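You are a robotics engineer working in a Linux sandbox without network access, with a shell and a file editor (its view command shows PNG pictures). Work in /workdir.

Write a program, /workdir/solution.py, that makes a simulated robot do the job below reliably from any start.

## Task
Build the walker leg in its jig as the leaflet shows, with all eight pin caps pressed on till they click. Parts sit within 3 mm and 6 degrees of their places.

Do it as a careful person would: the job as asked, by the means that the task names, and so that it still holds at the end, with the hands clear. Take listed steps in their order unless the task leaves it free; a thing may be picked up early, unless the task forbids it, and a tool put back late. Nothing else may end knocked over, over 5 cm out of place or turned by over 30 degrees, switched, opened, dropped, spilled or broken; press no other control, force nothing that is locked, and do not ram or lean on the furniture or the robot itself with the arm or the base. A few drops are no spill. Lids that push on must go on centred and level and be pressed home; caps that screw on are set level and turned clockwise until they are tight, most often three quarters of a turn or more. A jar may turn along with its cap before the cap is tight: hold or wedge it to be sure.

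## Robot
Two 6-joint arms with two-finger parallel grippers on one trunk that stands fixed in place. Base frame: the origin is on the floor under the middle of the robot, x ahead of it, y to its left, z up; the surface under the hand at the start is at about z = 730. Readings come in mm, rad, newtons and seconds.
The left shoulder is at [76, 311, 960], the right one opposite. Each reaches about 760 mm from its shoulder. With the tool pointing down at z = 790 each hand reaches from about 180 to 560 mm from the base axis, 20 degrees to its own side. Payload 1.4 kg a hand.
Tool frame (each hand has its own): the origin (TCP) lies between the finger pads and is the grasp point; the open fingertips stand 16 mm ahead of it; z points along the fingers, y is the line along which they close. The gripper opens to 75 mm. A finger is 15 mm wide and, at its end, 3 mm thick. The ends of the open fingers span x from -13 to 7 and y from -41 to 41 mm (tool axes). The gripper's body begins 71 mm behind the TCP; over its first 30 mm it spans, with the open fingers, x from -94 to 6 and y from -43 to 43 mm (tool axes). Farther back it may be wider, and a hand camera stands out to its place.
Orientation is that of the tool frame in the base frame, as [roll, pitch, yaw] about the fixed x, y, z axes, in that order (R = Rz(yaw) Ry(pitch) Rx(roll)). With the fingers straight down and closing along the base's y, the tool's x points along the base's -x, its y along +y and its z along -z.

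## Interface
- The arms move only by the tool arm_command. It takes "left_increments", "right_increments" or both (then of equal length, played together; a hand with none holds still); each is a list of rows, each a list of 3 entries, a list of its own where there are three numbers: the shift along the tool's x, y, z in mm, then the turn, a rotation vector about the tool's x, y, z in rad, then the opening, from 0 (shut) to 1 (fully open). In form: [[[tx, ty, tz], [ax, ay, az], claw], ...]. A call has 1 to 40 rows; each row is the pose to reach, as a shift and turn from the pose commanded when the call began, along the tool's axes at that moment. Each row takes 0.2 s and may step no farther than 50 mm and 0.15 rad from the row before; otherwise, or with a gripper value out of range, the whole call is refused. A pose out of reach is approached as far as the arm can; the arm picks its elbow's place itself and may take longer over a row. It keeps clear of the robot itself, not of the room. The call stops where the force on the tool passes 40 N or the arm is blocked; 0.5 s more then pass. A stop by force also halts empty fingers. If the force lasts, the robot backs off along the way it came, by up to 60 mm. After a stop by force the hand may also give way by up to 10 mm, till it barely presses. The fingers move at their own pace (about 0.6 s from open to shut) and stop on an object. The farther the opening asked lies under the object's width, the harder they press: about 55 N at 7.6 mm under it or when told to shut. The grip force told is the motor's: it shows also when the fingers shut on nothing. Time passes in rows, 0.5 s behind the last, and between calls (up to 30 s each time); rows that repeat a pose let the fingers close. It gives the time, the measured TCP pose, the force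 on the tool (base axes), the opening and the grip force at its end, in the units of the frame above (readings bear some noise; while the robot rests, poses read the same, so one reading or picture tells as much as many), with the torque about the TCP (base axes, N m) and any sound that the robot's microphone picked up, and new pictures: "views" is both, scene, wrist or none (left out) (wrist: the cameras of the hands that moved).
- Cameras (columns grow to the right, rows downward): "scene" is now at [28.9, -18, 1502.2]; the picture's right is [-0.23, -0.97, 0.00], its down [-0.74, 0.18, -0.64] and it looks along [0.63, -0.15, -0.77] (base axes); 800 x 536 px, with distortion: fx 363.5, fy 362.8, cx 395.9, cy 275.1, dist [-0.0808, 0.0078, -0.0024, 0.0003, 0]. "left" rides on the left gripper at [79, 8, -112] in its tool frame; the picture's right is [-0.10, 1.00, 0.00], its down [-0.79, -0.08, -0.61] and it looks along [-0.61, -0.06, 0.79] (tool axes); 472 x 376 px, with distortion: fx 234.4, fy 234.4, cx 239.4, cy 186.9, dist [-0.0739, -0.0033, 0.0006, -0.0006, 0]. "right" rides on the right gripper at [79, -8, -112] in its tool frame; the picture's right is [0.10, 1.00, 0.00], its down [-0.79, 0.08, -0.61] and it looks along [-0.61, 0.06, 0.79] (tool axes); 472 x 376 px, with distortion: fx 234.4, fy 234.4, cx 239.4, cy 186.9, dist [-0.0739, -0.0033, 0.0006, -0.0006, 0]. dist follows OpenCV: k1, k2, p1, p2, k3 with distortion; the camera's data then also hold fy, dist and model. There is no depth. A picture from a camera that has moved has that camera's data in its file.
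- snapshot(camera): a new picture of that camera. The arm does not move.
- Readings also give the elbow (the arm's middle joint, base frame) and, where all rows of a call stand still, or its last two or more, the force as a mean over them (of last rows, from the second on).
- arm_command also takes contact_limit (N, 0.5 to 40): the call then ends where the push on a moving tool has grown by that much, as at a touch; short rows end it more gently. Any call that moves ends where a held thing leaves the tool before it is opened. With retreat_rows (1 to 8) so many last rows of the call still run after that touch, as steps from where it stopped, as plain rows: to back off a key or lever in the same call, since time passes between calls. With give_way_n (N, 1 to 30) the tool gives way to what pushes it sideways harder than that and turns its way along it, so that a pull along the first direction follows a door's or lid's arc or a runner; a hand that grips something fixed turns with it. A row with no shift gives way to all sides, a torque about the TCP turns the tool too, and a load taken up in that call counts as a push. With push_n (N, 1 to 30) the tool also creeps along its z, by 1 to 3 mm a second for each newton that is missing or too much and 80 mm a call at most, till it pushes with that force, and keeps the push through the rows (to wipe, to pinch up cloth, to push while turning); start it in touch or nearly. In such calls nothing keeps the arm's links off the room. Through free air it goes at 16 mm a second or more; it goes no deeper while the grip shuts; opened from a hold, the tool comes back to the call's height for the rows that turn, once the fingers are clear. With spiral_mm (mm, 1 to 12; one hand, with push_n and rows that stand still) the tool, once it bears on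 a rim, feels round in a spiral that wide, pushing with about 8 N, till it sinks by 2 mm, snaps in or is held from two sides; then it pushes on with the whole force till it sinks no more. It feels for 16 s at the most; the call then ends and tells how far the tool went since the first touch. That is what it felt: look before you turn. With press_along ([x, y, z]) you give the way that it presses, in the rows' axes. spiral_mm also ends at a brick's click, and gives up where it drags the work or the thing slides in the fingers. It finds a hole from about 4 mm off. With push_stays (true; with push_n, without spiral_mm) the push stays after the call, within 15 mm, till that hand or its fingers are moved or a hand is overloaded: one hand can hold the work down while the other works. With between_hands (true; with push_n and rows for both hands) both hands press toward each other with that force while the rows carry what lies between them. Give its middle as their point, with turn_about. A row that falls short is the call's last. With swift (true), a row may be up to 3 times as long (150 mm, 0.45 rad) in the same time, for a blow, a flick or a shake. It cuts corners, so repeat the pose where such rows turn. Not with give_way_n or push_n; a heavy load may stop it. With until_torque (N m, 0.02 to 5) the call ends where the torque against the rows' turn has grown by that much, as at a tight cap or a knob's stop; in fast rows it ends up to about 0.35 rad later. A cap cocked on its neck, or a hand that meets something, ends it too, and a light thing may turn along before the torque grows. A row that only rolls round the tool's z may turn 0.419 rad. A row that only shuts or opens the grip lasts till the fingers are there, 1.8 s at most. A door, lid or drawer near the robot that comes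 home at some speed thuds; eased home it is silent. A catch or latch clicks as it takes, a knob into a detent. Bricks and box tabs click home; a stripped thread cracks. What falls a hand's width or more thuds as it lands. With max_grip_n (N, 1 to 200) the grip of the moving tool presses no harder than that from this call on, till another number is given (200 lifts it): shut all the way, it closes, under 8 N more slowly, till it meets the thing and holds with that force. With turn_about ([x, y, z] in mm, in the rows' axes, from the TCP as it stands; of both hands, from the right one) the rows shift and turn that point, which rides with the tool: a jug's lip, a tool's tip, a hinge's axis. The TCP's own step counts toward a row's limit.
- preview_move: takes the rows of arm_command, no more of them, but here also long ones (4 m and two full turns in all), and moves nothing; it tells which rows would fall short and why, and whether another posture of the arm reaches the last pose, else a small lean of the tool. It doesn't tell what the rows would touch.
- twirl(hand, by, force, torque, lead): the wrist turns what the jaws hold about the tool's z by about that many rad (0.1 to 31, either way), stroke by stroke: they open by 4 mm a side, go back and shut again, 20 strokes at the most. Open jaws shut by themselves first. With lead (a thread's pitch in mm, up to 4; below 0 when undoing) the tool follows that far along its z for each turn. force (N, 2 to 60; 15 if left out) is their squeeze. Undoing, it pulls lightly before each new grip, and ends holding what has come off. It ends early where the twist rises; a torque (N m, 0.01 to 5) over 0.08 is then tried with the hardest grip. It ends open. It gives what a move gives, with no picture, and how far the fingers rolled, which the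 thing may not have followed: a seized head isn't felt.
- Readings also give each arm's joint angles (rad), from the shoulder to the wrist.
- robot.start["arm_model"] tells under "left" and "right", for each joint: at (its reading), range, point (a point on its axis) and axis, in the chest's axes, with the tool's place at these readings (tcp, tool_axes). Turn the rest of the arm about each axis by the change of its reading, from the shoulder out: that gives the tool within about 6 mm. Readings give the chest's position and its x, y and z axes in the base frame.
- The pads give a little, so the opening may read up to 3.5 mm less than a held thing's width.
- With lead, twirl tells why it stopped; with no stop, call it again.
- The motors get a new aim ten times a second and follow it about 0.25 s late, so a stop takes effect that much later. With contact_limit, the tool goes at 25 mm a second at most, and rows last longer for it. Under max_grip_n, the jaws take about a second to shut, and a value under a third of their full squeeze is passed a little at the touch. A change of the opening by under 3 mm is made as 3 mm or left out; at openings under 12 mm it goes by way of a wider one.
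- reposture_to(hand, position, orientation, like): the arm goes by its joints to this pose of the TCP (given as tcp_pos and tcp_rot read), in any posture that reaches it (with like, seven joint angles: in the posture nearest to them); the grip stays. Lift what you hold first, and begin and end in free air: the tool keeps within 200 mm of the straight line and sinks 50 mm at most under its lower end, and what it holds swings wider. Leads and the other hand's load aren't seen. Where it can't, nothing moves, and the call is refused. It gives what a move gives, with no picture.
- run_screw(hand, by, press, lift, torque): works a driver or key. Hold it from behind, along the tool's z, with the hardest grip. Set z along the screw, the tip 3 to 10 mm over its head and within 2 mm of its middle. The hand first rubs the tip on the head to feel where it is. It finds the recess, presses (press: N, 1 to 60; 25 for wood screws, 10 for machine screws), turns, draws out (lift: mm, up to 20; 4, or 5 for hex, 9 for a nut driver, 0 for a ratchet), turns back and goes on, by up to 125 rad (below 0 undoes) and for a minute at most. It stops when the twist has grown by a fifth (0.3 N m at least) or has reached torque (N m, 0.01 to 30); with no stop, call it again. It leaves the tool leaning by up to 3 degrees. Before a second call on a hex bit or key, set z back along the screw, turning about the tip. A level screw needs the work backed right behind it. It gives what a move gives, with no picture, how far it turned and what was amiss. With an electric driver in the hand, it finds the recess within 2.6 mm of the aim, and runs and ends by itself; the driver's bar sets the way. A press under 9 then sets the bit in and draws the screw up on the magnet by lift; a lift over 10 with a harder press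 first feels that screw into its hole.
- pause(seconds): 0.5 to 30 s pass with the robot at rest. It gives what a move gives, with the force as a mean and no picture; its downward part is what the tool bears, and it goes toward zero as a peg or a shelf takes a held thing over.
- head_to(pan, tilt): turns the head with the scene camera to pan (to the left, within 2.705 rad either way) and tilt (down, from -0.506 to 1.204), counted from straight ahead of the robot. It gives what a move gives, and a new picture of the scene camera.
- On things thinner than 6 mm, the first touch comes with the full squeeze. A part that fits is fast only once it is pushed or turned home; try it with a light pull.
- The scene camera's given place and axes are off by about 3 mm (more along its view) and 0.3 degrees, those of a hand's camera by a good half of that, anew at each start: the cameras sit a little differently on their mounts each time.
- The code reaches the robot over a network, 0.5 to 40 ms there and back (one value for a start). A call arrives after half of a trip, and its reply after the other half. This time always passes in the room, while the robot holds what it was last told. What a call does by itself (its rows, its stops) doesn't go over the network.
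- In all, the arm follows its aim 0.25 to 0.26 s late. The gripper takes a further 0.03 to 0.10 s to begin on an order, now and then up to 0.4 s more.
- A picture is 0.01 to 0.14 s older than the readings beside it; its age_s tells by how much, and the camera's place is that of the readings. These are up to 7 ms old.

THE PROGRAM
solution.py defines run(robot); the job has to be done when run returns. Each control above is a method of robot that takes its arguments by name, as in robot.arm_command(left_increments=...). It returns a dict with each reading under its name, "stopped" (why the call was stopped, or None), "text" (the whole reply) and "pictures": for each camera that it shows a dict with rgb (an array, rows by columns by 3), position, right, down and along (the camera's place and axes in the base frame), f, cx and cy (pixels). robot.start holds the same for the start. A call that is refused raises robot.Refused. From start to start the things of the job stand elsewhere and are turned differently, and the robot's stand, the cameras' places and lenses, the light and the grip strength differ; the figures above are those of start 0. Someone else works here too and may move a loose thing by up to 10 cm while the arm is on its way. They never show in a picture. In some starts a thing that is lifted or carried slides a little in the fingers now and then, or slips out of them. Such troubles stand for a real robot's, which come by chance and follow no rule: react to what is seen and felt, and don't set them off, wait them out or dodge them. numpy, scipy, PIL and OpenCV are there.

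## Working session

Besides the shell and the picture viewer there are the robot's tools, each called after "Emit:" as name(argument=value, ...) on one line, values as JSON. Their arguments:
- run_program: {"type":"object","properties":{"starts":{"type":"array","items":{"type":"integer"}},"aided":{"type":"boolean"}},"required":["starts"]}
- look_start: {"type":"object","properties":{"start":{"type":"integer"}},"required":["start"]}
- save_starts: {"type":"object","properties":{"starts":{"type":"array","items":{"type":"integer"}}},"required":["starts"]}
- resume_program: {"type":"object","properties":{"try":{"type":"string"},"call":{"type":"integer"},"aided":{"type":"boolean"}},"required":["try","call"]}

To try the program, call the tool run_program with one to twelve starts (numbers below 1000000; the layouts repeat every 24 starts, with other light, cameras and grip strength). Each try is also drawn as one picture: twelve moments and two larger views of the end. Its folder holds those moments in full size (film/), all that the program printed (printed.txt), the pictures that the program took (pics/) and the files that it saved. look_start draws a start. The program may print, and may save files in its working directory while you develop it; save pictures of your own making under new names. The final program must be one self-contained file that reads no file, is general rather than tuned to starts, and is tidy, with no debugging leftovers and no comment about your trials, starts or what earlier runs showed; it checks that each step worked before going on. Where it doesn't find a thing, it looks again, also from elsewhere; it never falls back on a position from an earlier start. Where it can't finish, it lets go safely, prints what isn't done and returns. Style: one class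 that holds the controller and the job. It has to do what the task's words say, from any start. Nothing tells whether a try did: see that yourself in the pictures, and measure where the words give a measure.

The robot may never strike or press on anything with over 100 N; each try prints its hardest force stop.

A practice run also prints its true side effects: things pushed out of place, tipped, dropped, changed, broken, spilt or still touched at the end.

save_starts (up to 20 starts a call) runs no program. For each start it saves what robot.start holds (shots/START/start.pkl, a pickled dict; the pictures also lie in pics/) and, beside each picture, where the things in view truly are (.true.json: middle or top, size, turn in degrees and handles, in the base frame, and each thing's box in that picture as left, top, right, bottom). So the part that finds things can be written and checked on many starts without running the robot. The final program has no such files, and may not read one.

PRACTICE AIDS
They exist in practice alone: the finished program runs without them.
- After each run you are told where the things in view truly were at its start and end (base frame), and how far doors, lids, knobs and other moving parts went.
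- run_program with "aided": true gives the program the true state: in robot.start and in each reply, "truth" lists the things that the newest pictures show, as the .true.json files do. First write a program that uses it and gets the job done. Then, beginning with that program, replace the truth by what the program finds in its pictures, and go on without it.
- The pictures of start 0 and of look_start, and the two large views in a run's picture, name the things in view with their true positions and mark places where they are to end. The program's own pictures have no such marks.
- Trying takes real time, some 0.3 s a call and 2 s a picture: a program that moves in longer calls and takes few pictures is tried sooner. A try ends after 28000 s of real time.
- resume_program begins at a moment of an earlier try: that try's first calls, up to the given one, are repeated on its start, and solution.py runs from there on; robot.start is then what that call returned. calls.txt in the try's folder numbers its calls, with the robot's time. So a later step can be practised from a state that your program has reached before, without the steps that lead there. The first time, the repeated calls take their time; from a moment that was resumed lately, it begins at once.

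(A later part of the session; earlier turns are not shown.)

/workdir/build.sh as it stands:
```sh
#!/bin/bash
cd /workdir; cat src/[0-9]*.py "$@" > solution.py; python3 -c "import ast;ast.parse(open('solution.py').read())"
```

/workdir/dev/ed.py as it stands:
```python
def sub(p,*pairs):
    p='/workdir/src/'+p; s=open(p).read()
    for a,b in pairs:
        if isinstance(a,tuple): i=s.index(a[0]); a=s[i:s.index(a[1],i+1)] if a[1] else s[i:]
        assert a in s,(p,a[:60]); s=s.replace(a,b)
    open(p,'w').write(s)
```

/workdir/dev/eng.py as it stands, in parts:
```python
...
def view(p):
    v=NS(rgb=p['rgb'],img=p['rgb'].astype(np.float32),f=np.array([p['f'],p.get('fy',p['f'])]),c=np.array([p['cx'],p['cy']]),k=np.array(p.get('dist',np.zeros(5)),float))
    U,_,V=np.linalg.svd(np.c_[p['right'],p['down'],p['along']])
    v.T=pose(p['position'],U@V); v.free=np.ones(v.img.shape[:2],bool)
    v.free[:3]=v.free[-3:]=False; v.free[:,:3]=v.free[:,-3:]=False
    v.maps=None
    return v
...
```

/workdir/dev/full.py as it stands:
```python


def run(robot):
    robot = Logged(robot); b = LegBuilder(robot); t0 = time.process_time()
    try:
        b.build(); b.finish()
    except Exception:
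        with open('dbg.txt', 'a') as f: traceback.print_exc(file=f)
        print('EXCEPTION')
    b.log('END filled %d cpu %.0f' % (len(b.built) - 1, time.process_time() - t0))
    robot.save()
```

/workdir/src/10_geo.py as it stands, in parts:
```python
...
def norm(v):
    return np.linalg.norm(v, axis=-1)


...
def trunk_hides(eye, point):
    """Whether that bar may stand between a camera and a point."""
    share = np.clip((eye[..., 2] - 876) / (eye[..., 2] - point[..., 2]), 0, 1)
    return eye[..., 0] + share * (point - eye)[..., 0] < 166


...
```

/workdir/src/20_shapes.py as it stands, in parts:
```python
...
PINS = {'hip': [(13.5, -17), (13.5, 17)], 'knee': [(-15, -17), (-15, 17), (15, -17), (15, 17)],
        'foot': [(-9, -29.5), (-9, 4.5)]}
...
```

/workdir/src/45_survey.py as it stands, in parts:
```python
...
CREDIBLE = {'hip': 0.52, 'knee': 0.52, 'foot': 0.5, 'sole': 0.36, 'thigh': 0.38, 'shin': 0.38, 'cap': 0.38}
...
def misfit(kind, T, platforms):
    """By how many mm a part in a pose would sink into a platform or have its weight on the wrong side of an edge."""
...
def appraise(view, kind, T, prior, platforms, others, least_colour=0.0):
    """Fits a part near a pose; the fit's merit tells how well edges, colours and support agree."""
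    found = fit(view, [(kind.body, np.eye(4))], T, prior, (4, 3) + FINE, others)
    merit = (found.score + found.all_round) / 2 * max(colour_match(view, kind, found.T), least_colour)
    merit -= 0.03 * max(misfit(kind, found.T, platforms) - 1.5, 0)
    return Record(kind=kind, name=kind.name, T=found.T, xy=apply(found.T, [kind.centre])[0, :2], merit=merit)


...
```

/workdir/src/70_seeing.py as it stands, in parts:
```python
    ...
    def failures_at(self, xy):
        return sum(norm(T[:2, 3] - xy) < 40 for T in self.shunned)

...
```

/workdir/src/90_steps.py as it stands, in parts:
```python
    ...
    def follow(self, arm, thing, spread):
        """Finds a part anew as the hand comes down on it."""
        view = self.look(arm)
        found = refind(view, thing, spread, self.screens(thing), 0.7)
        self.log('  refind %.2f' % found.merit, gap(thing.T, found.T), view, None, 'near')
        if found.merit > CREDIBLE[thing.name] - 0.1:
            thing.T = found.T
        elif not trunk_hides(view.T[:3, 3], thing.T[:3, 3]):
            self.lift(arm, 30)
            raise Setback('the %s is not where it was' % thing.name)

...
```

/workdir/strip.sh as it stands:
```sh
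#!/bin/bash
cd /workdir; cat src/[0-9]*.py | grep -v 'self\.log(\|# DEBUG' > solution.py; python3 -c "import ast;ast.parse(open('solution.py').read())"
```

```bash
cd /workdir && python3 dev/vw.py 050_start209114 22 25 34 36 40 46 sc=1 cols=3; sed -n 130,233p src/45_survey.py; sed -n 266,345p src/45_survey.py
```

```text
def find_leads(view, cells, board, standing, names):
    """Places where a picture suggests loose parts of these kinds, the likeliest first."""
    tint, shown, pixels = from_above(view, cells, BOARD + 7)
    tint = cv2.GaussianBlur(tint, (0, 0), 0.6)
    shown &= ~at(silhouette(view, standing, 2), pixels)
    vivid = cv2.dilate(np.uint8(norm(tint[..., 1:]) > 0.55), disc(3)) > 0
    green = np.float32(greenness(tint) * (shown & ~vivid))[..., None] + 1e-4
    ground = cv2.GaussianBlur(green * tint, (0, 0), 20) / cv2.GaussianBlur(green, (0, 0), 20)[..., None]
    lighter, greener, _ = np.moveaxis(tint - ground, -1, 0)
    grey = oddness(tint, shown) * ramp(-greener, 0.03, 0.09) * ~vivid if {'hip', 'sole'} & set(names) else 0
    shade = {'hip': grey * ramp(lighter, 0, 0.3), 'sole': grey * ramp(lighter, 0.8, 0.45)}
    leads = []
    for name in names:
        if name == 'cap':
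            light = cv2.GaussianBlur(tint[..., 0], (0, 0), 1.2)
            ring = np.sort([np.roll(light, np.round(7.5 * about(2, a)[:2, 0]).astype(int), (0, 1))
                            for a in np.arange(12) * np.pi / 6], 0)
            darker = np.minimum(ring[1] - light, 0.7) * 1.4 + 0.1 * (ring[6] - light)
            score = darker * likeness(cv2.blur(tint, (5, 5)), name)
            score *= ramp(cv2.blur(lighter, (3, 3)), 0.3, -0.1)
        else:
            match, size = np.float32(likeness(tint, name) * shade.get(name, 1) * shown), FOOTPRINTS[name]
            score = np.full(match.shape, -1.0)
            for yaw in np.arange(0, np.pi, np.pi / (4 if size[1] > 20 else 14)):
                core, near, far = (stencil(np.add(size, grow), yaw) for grow in (0, 26, 44))
                core, near, far = ((covered(match, k), k.sum()) for k in (core, near, far))
                score = np.maximum(score, core[0] / core[1] - 1.5 * (far[0] - near[0]) / (far[1] - near[1]))
        score = score * shown * ramp(beyond(board, BOARD_SIZE, cells).max(-1), 140, 40)
        peaks = score * (score >= cv2.dilate(score, disc(5)))
        for _ in range(14 if name == 'cap' else 5):
            i = np.unravel_index(peaks.argmax(), peaks.shape)
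            if peaks[i] > 0.15:
                leads.append(Record(name=name, xy=cells[i], score=min(peaks[i], 1)))
            peaks[norm(cells - cells[i]) < (13 if name == 'cap' else 24)] = 0
    return sorted(leads, key=lambda lead: -lead.score)


def ways_to_lie(kind, R, xy, platforms):
    """How a part turned by R may lie about a place: flat on a platform, flat beside it or tipped over an edge of it.

    A platform is (pose, size, height of its top, height of the ground). Gives attitudes, heights and beliefs.
    """
    for T, size, top, ground in platforms:
        out = beyond(T, size, xy)
        if out.max() < 15:
            yield R, top, belief((6, 6, 1.5), (0.015, 0.015, 0.1))
        if out.max() > -10 and ground == TABLE:
            yield R, ground, belief((6, 6, 1.5), (0.015, 0.015, 0.1))
        for axis in (0, 1):
            away = T[:3, axis] * np.sign((xy - T[:2, 3]) @ T[:2, axis])
            half = np.ptp(kind.body.hull @ R.T @ away) / 2
            if -15 < out[axis] < half + 10 and out[1 - axis] < 15 and half > 10:
                tilt = np.arcsin(min((top - ground) / (half + np.clip(out[axis], 0.1 * half, 0.9 * half)), 0.6))
                prior = belief((6, 6, 2.5), (0.05, 0.12, 0.1), np.c_[away, np.cross(Z, away), Z])
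                yield rot(tilt * np.cross(Z, away)) @ R, ground, prior


def misfit(kind, T, platforms):
    """By how many mm a part in a pose would sink into a platform or have its weight on the wrong side of an edge."""
    points, centre = apply(T, kind.body.hull), apply(T, [kind.centre])[0]
    lowest, worst = points[:, 2].min(), 0.0
    for P, size, top, _ in platforms:
        out = beyond(P, size, centre[:2]).max()
        if abs(lowest - top) < 5:
            worst = max(worst, out)
        elif lowest < top:
            worst = max(worst, -out, np.minimum(top - points[:, 2] - 1.5, -beyond(P, size, points[:, :2]).max(1)).max())
    return worst


def in_line(view, T, centre, point):
    """T shifted, at its height, so that the camera sees its centre in line with a point."""
    eye, centre = view.T[:3, 3], apply(T, [centre])[0]
    return shifted(T, eye + (point - eye) * (centre[2] - eye[2]) / (point[2] - eye[2]) - centre)


def board_tint(view, pixel):
    """The tint of the board near a pixel."""
    tint = tints(view.rgb[::4, ::4])
    far = norm(grid(*[np.arange(0, n, 4) for n in view.free.shape])[:, ::-1] - pixel).reshape(tint.shape[:2])
    weights = greenness(tint) * (norm(tint[..., 1:]) < 0.45) / (far + 20) ** 3 + 1e-12
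    return np.tensordot(weights, tint, 2) / weights.sum()


def colour_match(view, kind, T):
    """How well the colours within and about a part's outline agree with it."""
    inner, near, far = (silhouette(view, [(kind.body, T)], grow) & view.free for grow in (-2, 2, 5))
    if not inner.any() or not (far & ~near).any():
        return 0.0
    inner, outer = tints(view.rgb[inner]), tints(view.rgb[far & ~near])
    if kind.name in HUES:
        return ramp(likeness(inner, kind.name).mean() - likeness(outer, kind.name).mean(), 0.1, 0.45)
    lighter, greener, warmer = (inner - board_tint(view, project(view, T[:3, 3]))).T
    if kind.name == 'hip':
        return ramp(np.median(lighter), 0.25, 0.52)
    if kind.name == 'cap':
        contrast = np.median(outer[:, 0]) - np.percentile(inner[:, 0], 15)
        return ramp(np.median(lighter), 0.45, 0.18) * ramp(contrast, 0.05, 0.25)
    return (ramp(np.percentile(lighter, 90), 0.9, 0.62) * ramp(np.percentile(greener, 85), -0.03, -0.08)
            * ramp(np.percentile(np.abs(warmer), 70), 0.17, 0.08))




def alike(a, b):
    """Whether two finds are of one kind of part in much the same pose."""
    turns = (a.T @ a.kind.symmetries)[:, :3, :3] * b.T[:3, :3]
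    return a.name == b.name and norm(a.xy - b.xy) < 8 and (a.name == 'cap' or turns.sum((1, 2)).max() > 2.85)


def propped(view, guess, platforms, others):
    """Fits a part that may lean or lie on another one."""
    kind, centre = guess.kind, apply(guess.T, [guess.kind.centre])[0]
    T = in_line(view, shifted(guess.T, 5 * Z), kind.centre, centre)
    T = fit(view, [(kind.body, np.eye(4))], T, belief((8, 8, 7), 0.25), COARSE, others).T
    lowest = apply(T, kind.body.hull)[:, 2].min()
    drop = min((level - lowest for _, _, *levels in platforms for level in levels), key=abs)
    if drop > -5:
        T = in_line(view, shifted(T, drop * Z), kind.centre, apply(T, [kind.centre])[0])
    found = appraise(view, kind, T, belief((4, 4, 1), 0.04), platforms, others)
    found.merit -= 0.12
    return found


def placed(view, kind, R, xy, level):
    """The pose of a part, turned by R and resting at a level, that best meets the edges about a place; and how well."""
    T = in_line(view, shifted(resting(kind.body, R), (*xy, level)), kind.centre, np.r_[xy, BOARD + 7])
    swung, vote = slide(view, [(kind.body, np.eye(4))], T, 7 if kind.name == 'cap' else 20)
    return in_line(view, T, kind.centre, apply(swung, [kind.centre])[0]), vote


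def askew(view, kind, xy, platforms, others):
    """Fits a part that may lean far out of the ways in which it rests by itself."""
    levels, guesses = {level for _, level, _ in ways_to_lie(kind, np.eye(3), xy, platforms)}, []
    for rest in kind.rests:
        leans = np.minimum(16 / np.ptp(apply(rest, kind.body.hull), 0)[:2], 0.5)
        pitch, roll, yaw = grid(*np.outer(leans, (-1, 0, 1)), np.arange(0, 2 * np.pi, 5 / kind.radius)).T
        turns = about(2, yaw) @ about(1, pitch) @ about(0, roll) @ rest[:3, :3]
        guesses += [placed(view, kind, R, xy, level) for R in turns for level in levels]
    fits = [appraise(view, kind, T, belief((6, 6, 1.5), 0.15), platforms, others)
            for T, _ in sorted(guesses, key=lambda guess: -guess[1])[:30]]
    found = max(fits, key=lambda found: found.merit)
    found.merit -= 0.06
    return found


def identify(view, kind, xy, rests, platforms, others):
    """The ways in which a part of a kind may lie about a place, as fits, the likeliest first."""
    fits = []
    for number, rest in enumerate(rests):
        repeats = (kind.symmetries[:, :3, :3] @ rest[2, :3] @ rest[2, :3] > 0.999).sum()
        families = {}
        for yaw in np.arange(0, 2 * np.pi / repeats - 1e-6, min(5 / kind.radius, 0.2)):
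            for R, level, prior in ways_to_lie(kind, about(2, yaw) @ rest[:3, :3], xy, platforms):
                T, vote = placed(view, kind, R, xy, level)
                family = families.setdefault((level, R[2] @ rest[2, :3] > 0.999), [])
                family.append((vote - 0.01 * misfit(kind, T, platforms), T, prior))
        for family in families.values():
            for _, T, prior in sorted(family, key=lambda guess: -guess[0])[:3]:
                fits.append(appraise(view, kind, T, prior, platforms, others))
                fits[-1].merit -= 0.06 * (number > 0)
    best = max(fits, key=lambda found: found.merit, default=None)
    if best and kind.name != 'cap' and 0.2 < best.merit < CREDIBLE[kind.name] + 0.25:
        fits.append(propped(view, best, platforms, others))
    return sorted(fits, key=lambda found: -found.merit)
```

View /tmp/m.png

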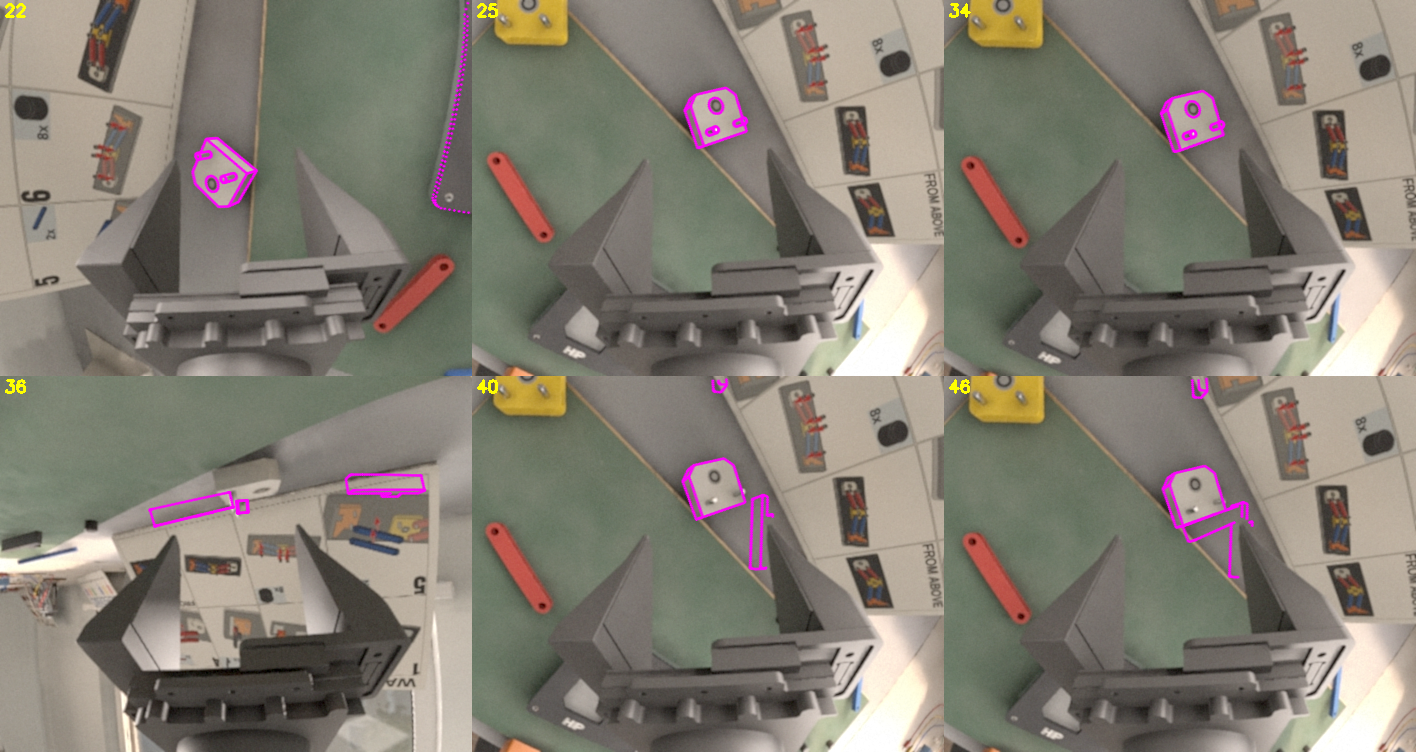

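```bash
cd /workdir && python3 - <<'E'
import glob,re,collections
for f in sorted(glob.glob('/workdir/runs/*/dbg.txt')):
    t=open(f).read()
    m=[(n,float(s),int(a)) for n,s,a in re.findall(r'(hip|knee|foot)\[[^\]]*\](\d\.\d\d)/(\d+)',t) if int(a)>135 and float(s)>0.5]
    if m: print(f.split('/')[3], len(m), m[:4])
E
grep -n "def hip\|'hip'\|'knee'\|'foot'" src/20_shapes.py; sed -n 1,30p src/45_survey.py; cat dev/res.py | head -50
```

```text
026_start28 4 [('hip', 0.78, 179), ('hip', 0.76, 179), ('hip', 0.74, 179), ('hip', 0.78, 179)]
050_start209114 38 [('hip', 0.72, 167), ('hip', 0.72, 167), ('hip', 0.79, 167), ('hip', 0.7, 167)]
80:SEATS = {'hip': (-102.5, -11), 'knee': (-4, 15), 'foot': (106, 1.5), 'sole': (126, 2)}
81:PINS = {'hip': [(13.5, -17), (13.5, 17)], 'knee': [(-15, -17), (-15, 17), (15, -17), (15, 17)],
82:        'foot': [(-9, -29.5), (-9, 4.5)]}
85:POCKETS = [chamfered(25, 27.5, 9.3) + SEATS['hip'], rounded(26.5, 27.5, 6.7) + SEATS['knee'], FOOT_POCKET]
90:    'hip': block(chamfered(24.5, 27, 9), PINS['hip'], [(circle(-9.5, 0, 8), 16)]),
91:    'knee': block(rounded(26, 27, 6), PINS['knee'], [(circle(0, 0, 8), 16)]),
92:    'foot': block(outline((-20, -39.5, 3), (20, -39.5, 3), (20, -19.3), (10.6, -23.05), (10.6, -1.95), (20, -5.7),
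93:                          (20, 39.5), (13, 39.5), (2.3, 14.5), (-20, 14.5, 3)), PINS['foot']),


# ---------------------------------------------------------------- finding things on the table

CELL = 2.0
CELLS = grid(np.arange(130, 860, CELL), np.arange(-750, 750, CELL)).reshape(-1, 750, 2)
HUES = {'knee': (0.36, 0.17), 'foot': (0.08, 0.14), 'thigh': (-0.38, 0.17), 'shin': (np.pi, 0.4)}
CREDIBLE = {'hip': 0.52, 'knee': 0.52, 'foot': 0.5, 'sole': 0.36, 'thigh': 0.38, 'shin': 0.38, 'cap': 0.38}
CONVINCING = 0.2  # by so much in all the merits of a part's sightings have to pass what is credible
URGENT = 2.0  # the score of a lead to a part that has strayed, and is to be fetched before more is built round it
FOOTPRINTS = {'hip': (42, 42), 'knee': (42, 42), 'foot': (54, 30), 'sole': (70, 10), 'thigh': (76, 9), 'shin': (90, 9)}


def tints(rgb):
    """Brightness, greenness and warmth of colours, on a logarithmic scale."""
    return np.log(np.float32(rgb) + 8) @ np.float32([(1 / 3, -0.5, 1), (1 / 3, 1, 0), (1 / 3, -0.5, -1)])


def ramp(value, low, high):
    return np.clip((value - low) / (high - low), 0, 1)


def likeness(tint, name):
    """How well tints agree with the colour of a kind of part."""
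    vivid = norm(tint[..., 1:])
    if name not in HUES:
        return ramp(vivid, 0.45, 0.25)
    hue, spread = HUES[name]
    off = np.angle((tint[..., 2] + 1j * tint[..., 1]) * np.exp(-1j * hue))
    return ramp(vivid, 0.3, 0.7) * np.exp(-0.5 * (off / spread) ** 2)


def run(robot):
    robot = Logged(robot); b = LegBuilder.__new__(LegBuilder); t0 = time.process_time()
    fresh = LegBuilder(Record(start=pickle.load(open('/workdir/shots/0/start.pkl', 'rb'))))
    b.__dict__.update(fresh.__dict__)
    b.__dict__.update(pickle.load(open('/workdir/runs/%s/state%d.pkl' % FROM, 'rb'))); b.robot = robot; b.kinds = fresh.kinds
    for t in b.loose + [a.held for a in b.arms if a.held]: t.kind = b.kinds[t.kind.name]
    b.patience = PATIENCE
    try:
        trial(b)
    except Exception:
        with open('dbg.txt', 'a') as f: traceback.print_exc(file=f)
        print('EXCEPTION')
    b.log('END filled %d cpu %.0f' % (len(b.built) - 1, time.process_time() - t0))
    robot.save()
```

```bash
cd /workdir && python3 - <<'E'
exec(open('/workdir/dev/ed.py').read())
sub('45_survey.py',("""    merit -= 0.03 * max(misfit(kind, found.T, platforms) - 1.5, 0)
""","""    merit -= 0.03 * max(misfit(kind, found.T, platforms) - 1.5, 0)
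    merit -= 0.2 * (kind.name in PINS and found.T[2, 2] < -0.7)  # its bare outline fits an upright block as well
"""))
sub('90_steps.py',("""        \"\"\"Finds a part anew as the hand comes down on it.\"\"\"
""","""        \"\"\"Finds a part anew as the hand comes down on it; a faint match will do if it is just where it was expected.\"\"\"
"""),("""        if found.merit > CREDIBLE[thing.name] - 0.1:
            thing.T = found.T
        elif not trunk_hides(view.T[:3, 3], thing.T[:3, 3]):
""","""        if found.merit > (0.22 if norm(found.T[:3, 3] - thing.T[:3, 3]) < 4 else CREDIBLE[thing.name] - 0.1):
            thing.T = found.T
        elif not trunk_hides(view.T[:3, 3], thing.T[:3, 3]) and self.failures_at(thing.xy) < 3:
"""))
E
./build.sh dev/harness.py dev/full.py; sed -n 1,140p src/80_planning.py
```

```text
    # ------------------------------------------------------------ planning

    def open_seats(self, name):
        return [seat for seat in self.seats if seat.name == name and seat.place is None]

    def relief(self, without=None, floor=0.0):
        """The heights of all on the table; what is beside and behind the board, as the leaflet, is taken to be tall."""
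        def box(x, y):
            return grid(x, y)[[0, 2, 3, 1]]

        if self.board is None:
            return relief_of([(box((150, 950), (-750, 750)), BOARD + 50)])
        sure = [thing for thing in self.loose if thing.merit > CREDIBLE[thing.name] + 0.1 or thing is without]
        bodies = [(SHAPES['board'], self.board), *self.standing()]
        bodies += [(thing.kind.body, thing.T) for thing in sure if thing is not without]
        patches = [patch for body, T in bodies for patch in patches_of(body, T)]
        parts = np.vstack([apply(thing.T, thing.kind.body.hull) for thing in sure] + [self.board[:3, 3]])
        back = max(patches[0][0][:, 0].max() + 60, parts[:, 0].max() + 18)
        for side in (1, -1):
            edge = max((side * patches[0][0][:, 1]).max() + 70, (side * parts[:, 1]).max() + 35)
            patches.append((box((150, 950), (side * edge, side * 750)), TABLE + 40))
        patches += [(box((back + rise / 2, 950), (-750, 750)), TABLE + rise + 20) for rise in range(0, 240, 20)]
        return relief_of(patches + [(box((150, 950), (-750, 750)), floor)] * (floor > 0))

    def grasp_costs(self, arm, relief, places, grasps, widths, rise, care=1.0, slack=0.0, press=0.0):
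        """For each grasp, its least cost over the places that the part may have, and the number of that place."""
        costs = np.full((len(places), len(grasps)), np.inf)
        for batch in batches(np.argwhere(places[:, 2, :3] @ grasps[:, :3, 2].T < -0.5), 5000):
            T = places[batch[:, 0]] @ grasps[batch[:, 1]]
            cost = posture_cost(arm.side, arm.error, T, rise, care)
            keep = np.isfinite(cost) & (apply(T, [(1, 0, 16)])[:, 0, 2] + slack > TABLE)
            (i, j), T, cost = batch[keep].T, T[keep], cost[keep]
            for bad in self.shunned:
                turned, moved = 3 - (T[:, :3, :3] * bad[:3, :3]).sum((1, 2)), norm(T[:, :3, 3] - bad[:3, 3])
                cost += 2.5 * np.exp(-turned / 0.3 - (moved / 25) ** 2)
            cost += 3 * trunk_hides((T @ arm.mount)[:, :3, 3] + 13 * Z, T[:, :3, 3])
            costs[i, j] = cost + room_cost(relief, T, widths[j], slack, press)
        return costs.min(0), costs.argmin(0)

    def homes(self, kind):
        """All the poses in the jig's frame that a part of a kind may still be given, and the seat of each."""
        pairs = [(seat.T @ S, seat) for seat in self.open_seats(kind.name) for S in kind.symmetries]
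        return np.array([T for T, _ in pairs]), [seat for _, seat in pairs]

    def goal_costs(self, arm, relief, kind, grasps, widths):
        """For each grasp, the least cost of seating a part with it, and the number of the home for that."""
        places = shifted(self.jig @ self.homes(kind)[0], SOLE_PROUD * Z * (kind.name == 'sole'))
        costs, k = self.grasp_costs(arm, relief, places, grasps, widths, 45, 1.5, 3.0 if arm.held else 0.0)
        lean = np.arccos(np.clip(-(places[k] @ grasps)[:, 2, 2], -1, 1))
        return costs + (np.maximum(lean - STEEPEST_FIT, 0) / 0.1) ** 2, k

    def spots(self, relief, kind):
        """Poses on the board, in several turns, round which there is room for a part."""
        p = grid(np.arange(260, 620, 20), np.arange(-340, 341, 20), [BOARD])
        free = self.bare & (np.abs(at(relief.sharp, relief_pixels(CELLS)) - BOARD) < 0.5)
        distances = cv2.distanceTransform(np.uint8(free), cv2.DIST_L2, 3)
        room = CELL * at(distances, (p[:, 1::-1] - CELLS[0, 0, ::-1]) / CELL)
        p = p[room > min(kind.radius + (30 if kind.name == 'cap' else 10), room.max() - 6)]
        return pose(p[::len(p) // 30 + 1, None], about(2, HEADINGS)).reshape(-1, 4, 4)

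    def route(self, kind, holds, relief, direct=True):
        """Chooses among the holds (arm, grasps, widths, costs) and says where the part goes next, or gives None.

        The plan holds the arm, the number of the grasp, and either a seat and the part's pose in the jig's frame
        or no seat and the pose in which the part is laid down to be gripped anew.
        """
        best, detour = Record(cost=np.inf), REGRASP_COST * (1 + self.regrasps)
        homes, seats = self.homes(kind)
        for arm, grasps, widths, costs in holds if direct else ():
            cost, k = self.goal_costs(arm, relief, kind, grasps, widths)
            i = (cost + costs).argmin()
            if cost[i] + costs[i] < best.cost:
                best = Record(cost=cost[i] + costs[i], arm=arm, index=i, place=homes[k[i]], seat=seats[k[i]])
        if best.cost < detour + min(hold[3].min() for hold in holds):
            return best
        spots = self.spots(relief, kind)
        finals = [(arm, kind.costs + self.goal_costs(arm, relief, kind, kind.grasps, kind.widths)[0])
                  for arm in self.arms]
        symmetries = kind.symmetries[:1] if kind.name == 'cap' else kind.symmetries

        def at_spots(arm, attitude, grasps, widths, costs, slack=0.0):
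            """The cheapest grasp at each spot, and its cost."""
            costs = costs + room_cost(FLAT, attitude @ grasps, widths, slack)
            few = cheapest_of_each_turn(grasps, costs)
            if not len(few):
                return np.zeros(len(spots), int), np.full(len(spots), np.inf)
            cost = posture_cost(arm.side, arm.error, spots[:, None] @ (attitude @ grasps[few]), 45) + costs[few]
            return few[cost.argmin(1)], cost.min(1)

        onward = {}
        for release, rest, penalty in kind.lays:
            key = rest.tobytes()
            if key not in onward:
                ahead = np.min([at_spots(arm, rest @ S, kind.grasps, kind.widths, costs)[1]
                                for arm, costs in finals for S in symmetries], 0)
                onward[key] = np.minimum(ahead, 30 + 10 * (rest[2, 2] < 0.5) + norm(spots[:, :2, 3] - [380, 0]) / 50)
            for arm, grasps, widths, costs in holds:
                raised, slack = shifted(release, 1.5 * Z), 3.0 if arm.held else 0.0
                index, cost = at_spots(arm, raised, grasps, widths, costs, slack)
                cost += onward[key] + penalty + detour
                for j in np.argsort(cost)[:40]:
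                    if cost[j] >= best.cost:
                        break
                    if np.isfinite(room_cost(relief, spots[j] @ raised @ grasps[index[j]], widths[index[j]], slack)):
                        best = Record(cost=cost[j], arm=arm, index=index[j], seat=None,
                                      place=spots[j] @ raised, rest=spots[j] @ rest)
        return best if best.cost < np.inf else None

    def plan_pick(self, thing):
        """The route for a loose part, with the like pose it is taken to have, the grasp and the fingers' width."""
        kind, relief, best = thing.kind, self.relief(thing), None
        for makeshift in (False, True):
            if best and best.cost < 22:
                break
            grasps, widths, costs = makeshifts(kind) if makeshift else (kind.grasps, kind.widths, kind.costs)
            places, holds, choices = thing.T @ kind.symmetries, [], {}
            for arm in self.arms:
                cost, place = self.grasp_costs(arm, relief, places, grasps, widths, 40, press=3.0 * makeshift)
                k = np.flatnonzero(np.isfinite(cost))
                if len(k):
                    price = cost[k] + costs[k] + 4 * makeshift + 0.7 * (arm is not self.busy)
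                    holds.append((arm, grasps[k], widths[k], price))
                    choices[arm.name] = places[place[k]], grasps[k], widths[k]
            plan = self.route(kind, holds, relief, not makeshift) if holds else None
            if plan and not (best and best.cost < plan.cost):
                best, plan.makeshift = plan, makeshift
                plan.T, plan.grasp, plan.width = (a[plan.index] for a in choices[plan.arm.name])
                plan.tool = plan.T @ plan.grasp
                tight = cramped(relief, plan.tool, plan.width + AMPLE_PLAY)
                plan.opening = plan.width + (TIGHT_PLAY if tight else AMPLE_PLAY)
        return best

    def plan_touch(self, arms, stations, way=0 * X):
        """How the shut fingertips best reach all stations (point, relief): cost, arm and tool pose about the point.

        To push along a way they reach below the point, and do not trail, lest the part slip off them.
        """
        R = tool_turn(*grid(HEADINGS, (-0.15, 0, 0.2, 0.4, 0.6, 0.75), (-0.5, -0.2, 0, 0.2, 0.5)).T)
        tips = np.outer(1.25 - 5.75 * np.clip(5 * R[:, 2, 0], -1, 1), X) + np.outer(16 + 4 * norm(way) / R[:, 2, 2], Z)
```

```bash
cd /workdir && sed -i 's/if found.merit > (0.22 if/if found.merit > (0.25 if/' src/90_steps.py && ./build.sh dev/harness.py dev/full.py && grep -n "0.25 if norm" solution.py
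```

```text
1892:        if found.merit > (0.25 if norm(found.T[:3, 3] - thing.T[:3, 3]) < 4 else CREDIBLE[thing.name] - 0.1):
```

Emit:
run_program(starts=[209114,663589,430346])

```text
start 209114: the program ran to its end; ended at 902 s after 511 calls; force stops 0; side effects: none; picture: runs/051_start209114/film.png
truly, at the start (base frame, mm): leg jig middle [492.0, -42.0, 751.0], turned -90.0 degrees; hip block middle [701.0, 57.0, 755.0], turned 175.0 degrees; knee block middle [668.0, 288.0, 758.0], turned 135.0 degrees; foot block middle [359.0, 55.0, 754.0], turned 180.0 degrees; foot sole middle [633.0, -182.0, 750.0], turned 162.0 degrees; thigh link middle [541.0, 191.0, 746.0], turned 68.0 degrees; thigh link middle [423.0, 304.0, 746.0], turned 177.0 degrees; shin link middle [431.0, 263.0, 746.0], turned 10.0 degrees; shin link middle [693.0, -304.0, 745.0], turned -143.0 degrees; pin cap middle [424.0, -319.0, 748.0], turned -166.0 degrees; pin cap middle [545.0, -299.0, 748.0], turned 69.0 degrees; pin cap middle [376.0, -73.0, 748.0], turned -139.0 degrees; pin cap middle [374.0, -166.0, 748.0], turned 53.0 degrees; pin cap middle [377.0, -408.0, 736.0], turned 112.0 degrees; pin cap middle [575.0, -363.0, 748.0], turned 142.0 degrees; pin cap middle [466.0, -274.0, 748.0], turned 58.0 degrees
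truly, at the end (base frame, mm): leg jig middle [492.0, -42.0, 751.0], turned -90.0 degrees; hip block middle [481.0, 60.0, 771.0], turned -90.0 degrees; knee block middle [507.0, -38.0, 771.0], turned 90.0 degrees; foot block middle [493.0, -148.0, 771.0], turned -90.0 degrees; foot sole middle [494.0, -168.0, 763.0], turned -91.0 degrees; thigh link middle [477.0, 12.0, 775.0], turned -70.0 degrees; thigh link middle [511.0, 12.0, 775.0], turned 110.0 degrees; shin link middle [477.0, -96.0, 775.0], turned 73.0 degrees; shin link middle [510.0, -96.0, 775.0], turned -107.0 degrees; pin cap middle [524.0, -53.0, 785.0], turned 179.0 degrees; pin cap middle [490.0, -53.0, 785.0], turned 103.0 degrees; pin cap middle [498.0, 47.0, 785.0], turned 91.0 degrees; pin cap middle [464.0, 47.0, 785.0], turned 23.0 degrees; pin cap middle [498.0, -139.0, 785.0], turned 156.0 degrees; pin cap middle [464.0, -139.0, 785.0], turned 41.0 degrees; pin cap middle [490.0, -23.0, 785.0], turned -124.0 degrees
Setback: the thigh did not go in.
Setback: the shin did not go in.
Setback: the cap did not go in.
The leg is built and all eight caps clicked.

start 663589: the program ran to its end; ended at 831 s after 485 calls; force stops 0; side effects: none; picture: runs/051_start663589/film.png
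truly, at the start (base frame, mm): leg jig middle [442.0, 8.0, 751.0], turned -90.0 degrees; hip block middle [615.0, 382.0, 752.0], turned 94.0 degrees; knee block middle [630.0, 115.0, 758.0], turned -135.0 degrees; foot block middle [326.0, 96.0, 758.0], turned 15.0 degrees; foot sole middle [613.0, -47.0, 750.0], turned 78.0 degrees; thigh link middle [365.0, 299.0, 746.0], turned 53.0 degrees; thigh link middle [509.0, 208.0, 746.0], turned 148.0 degrees; shin link middle [489.0, 359.0, 746.0], turned -21.0 degrees; shin link middle [558.0, -191.0, 746.0], turned 4.0 degrees; pin cap middle [321.0, -323.0, 748.0], turned 173.0 degrees; pin cap middle [451.0, -300.0, 748.0], turned 26.0 degrees; pin cap middle [639.0, -232.0, 748.0], turned 136.0 degrees; pin cap middle [534.0, -306.0, 748.0], turned 142.0 degrees; pin cap middle [601.0, -154.0, 748.0], turned 34.0 degrees; pin cap middle [489.0, -318.0, 748.0], turned -62.0 degrees; pin cap middle [366.0, -246.0, 748.0], turned 166.0 degrees
truly, at the end (base frame, mm): leg jig middle [442.0, 8.0, 751.0], turned -90.0 degrees; hip block middle [431.0, 110.0, 771.0], turned -90.0 degrees; knee block middle [457.0, 12.0, 771.0], turned -90.0 degrees; foot block middle [443.0, -98.0, 771.0], turned -90.0 degrees; foot sole middle [444.0, -118.0, 763.0], turned -89.0 degrees; thigh link middle [427.0, 62.0, 775.0], turned -69.0 degrees; thigh link middle [461.0, 62.0, 775.0], turned 111.0 degrees; shin link middle [427.0, -46.0, 775.0], turned -107.0 degrees; shin link middle [461.0, -46.0, 775.0], turned 73.0 degrees; pin cap middle [440.0, -3.0, 785.0], turned -49.0 degrees; pin cap middle [474.0, -3.0, 785.0], turned 161.0 degrees; pin cap middle [414.0, 97.0, 785.0], turned -146.0 degrees; pin cap middle [448.0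, 97.0, 785.0], turned -155.0 degrees; pin cap middle [440.0, 27.0, 785.0], turned 113.0 degrees; pin cap middle [474.0, 27.0, 785.0], turned -17.0 degrees; pin cap middle [414.0, -89.0, 785.0], turned -179.0 degrees
Setback: the sole did not go in.
The leg is built and all eight caps clicked.

start 430346: the program ran to its end; ended at 969 s after 541 calls; force stops 0; side effects: none; picture: runs/051_start430346/film.png
truly, at the start (base frame, mm): leg jig middle [492.0, -42.0, 751.0], turned -90.0 degrees; knee block middle [668.0, 288.0, 758.0], turned 135.0 degrees; foot block middle [359.0, 55.0, 754.0], turned 180.0 degrees; foot sole middle [633.0, -182.0, 750.0], turned 162.0 degrees; thigh link middle [541.0, 191.0, 746.0], turned 68.0 degrees; thigh link middle [423.0, 304.0, 746.0], turned 177.0 degrees; shin link middle [431.0, 263.0, 746.0], turned 10.0 degrees; shin link middle [693.0, -304.0, 745.0], turned -143.0 degrees; pin cap middle [424.0, -319.0, 748.0], turned -166.0 degrees; pin cap middle [545.0, -299.0, 748.0], turned 69.0 degrees; pin cap middle [376.0, -73.0, 748.0], turned -139.0 degrees; pin cap middle [374.0, -166.0, 748.0], turned 53.0 degrees; pin cap middle [377.0, -408.0, 736.0], turned 112.0 degrees; pin cap middle [575.0, -363.0, 748.0], turned 142.0 degrees; pin cap middle [466.0, -274.0, 748.0], turned 58.0 degrees; pin cap middle [674.0, -68.0, 748.0], turned -113.0 degrees
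truly, at the end (base frame, mm): leg jig middle [492.0, -42.0, 751.0], turned -90.0 degrees; hip block middle [481.0, 60.0, 771.0], turned -90.0 degrees; knee block middle [507.0, -38.0, 771.0], turned 89.0 degrees; foot block middle [493.0, -148.0, 771.0], turned -90.0 degrees; foot sole middle [494.0, -168.0, 763.0], turned -91.0 degrees; thigh link middle [477.0, 12.0, 775.0], turned -69.0 degrees; thigh link middle [511.0, 12.0, 775.0], turned 111.0 degrees; shin link middle [477.0, -95.0, 775.0], turned 73.0 degrees; shin link middle [511.0, -95.0, 775.0], turned -107.0 degrees; pin cap middle [498.0, -139.0, 785.0], turned 94.0 degrees; pin cap middle [524.0, -23.0, 785.0], turned 83.0 degrees; pin cap middle [524.0, -53.0, 785.0], turned -19.0 degrees; pin cap middle [490.0, -53.0, 785.0], turned -80.0 degrees; pin cap middle [464.0, -138.0, 785.0], turned -38.0 degrees; pin cap middle [464.0, 47.0, 785.0], turned 160.0 degrees; pin cap middle [490.0, -23.0, 785.0], turned 61.0 degrees
Setback: the cap did not go in.
The leg is built and all eight caps clicked.
```

```bash
cd /workdir && cp -r src src_old_ctx12 && ./strip.sh && awk 'length>120 {print FILENAME": "FNR}' solution.py; wc -l solution.py; (python3 -m pyflakes solution.py 2>&1 || true) | head; grep -n -i "debug\|self\.log\|open(\|pickle\|truth\|start [0-9]\|trial\|\.jig =.*jig %" solution.py; sed -n 1,30p solution.py; grep -n "^class \|^def run" solution.py; python3 - <<'E'
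import ast,re
src=open('/workdir/solution.py').read(); t=ast.parse(src)
names=[n.name for n in ast.walk(t) if isinstance(n,(ast.FunctionDef,ast.ClassDef))]
for n in t.body:
    if isinstance(n,ast.Assign):
        for x in ast.walk(n.targets[0]):
            if isinstance(x,ast.Name): names.append(x.id)
print('unused:',[n for n in names if len(re.findall(r'\b'+n+r'\b',src))<2])
for f in ast.walk(t):
    if isinstance(f,ast.FunctionDef):
        st={x.id for x in ast.walk(f) if isinstance(x,ast.Name) and isinstance(x.ctx,ast.Store)}
        ld={x.id for x in ast.walk(f) if isinstance(x,ast.Name) and isinstance(x.ctx,ast.Load)}
        u=st-ld-{'_'}
        if u: print(f.name,u)
import random,glob
used={int(re.search(r'start(\d+)',d).group(1)) for d in glob.glob('/workdir/runs/*start*')}
random.seed(5252)
def mk(l):
    while True:
        s=random.randrange(4200,41000)*24+l
        if s not in used: used.add(s); return s
print([mk(l) for l in range(12,24)]); print([mk(l) for l in range(0,12)])
E
```

```text
2203 solution.py
python3.13: No module named pyflakes
"""Builds the walker leg in its jig: blocks, sole, links and pin caps, in the leaflet's order.

The head camera finds the board, the jig and likely places of the parts. Each arm learns its own errors by looking
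at the jig. A part is then made out with a hand's camera by fitting its shape to the picture's edges, picked up,
turned or handed over by way of the board if need be, guided into its seat by sight, and checked there.

Lengths are in mm, angles in rad. Poses are 4 x 4 matrices in the base frame unless said otherwise.
"""
import re
from types import SimpleNamespace as Record

import cv2
import numpy as np
from scipy.spatial.transform import Rotation

X, Y, Z = np.eye(3)
HEADINGS = np.arange(24) * np.pi / 12
TABLE, BOARD = 730.0, 742.0
BOARD_SIZE, JIG_SIZE = np.array([700.0, 320.0]), np.array([300.0, 118.0])


# ---------------------------------------------------------------- rigid motions

def rot(v):
    """The rotation matrix of a rotation vector."""
    return cv2.Rodrigues(np.asarray(v, float))[0]


def about(axis, angle):
    """Rotations about a coordinate axis (0, 1, 2), for one angle or an array of them."""
1154:class Setback(Exception):
1158:class LegBuilder:
2199:def run(robot):
unused: ['run', '__init__']
[772716, 142525, 368174, 543471, 544792, 101201, 339522, 177307, 720356, 747357, 628294, 448415]
[795144, 705145, 642146, 815475, 891316, 950669, 739542, 807727, 285320, 320241, 695434, 882707]
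```

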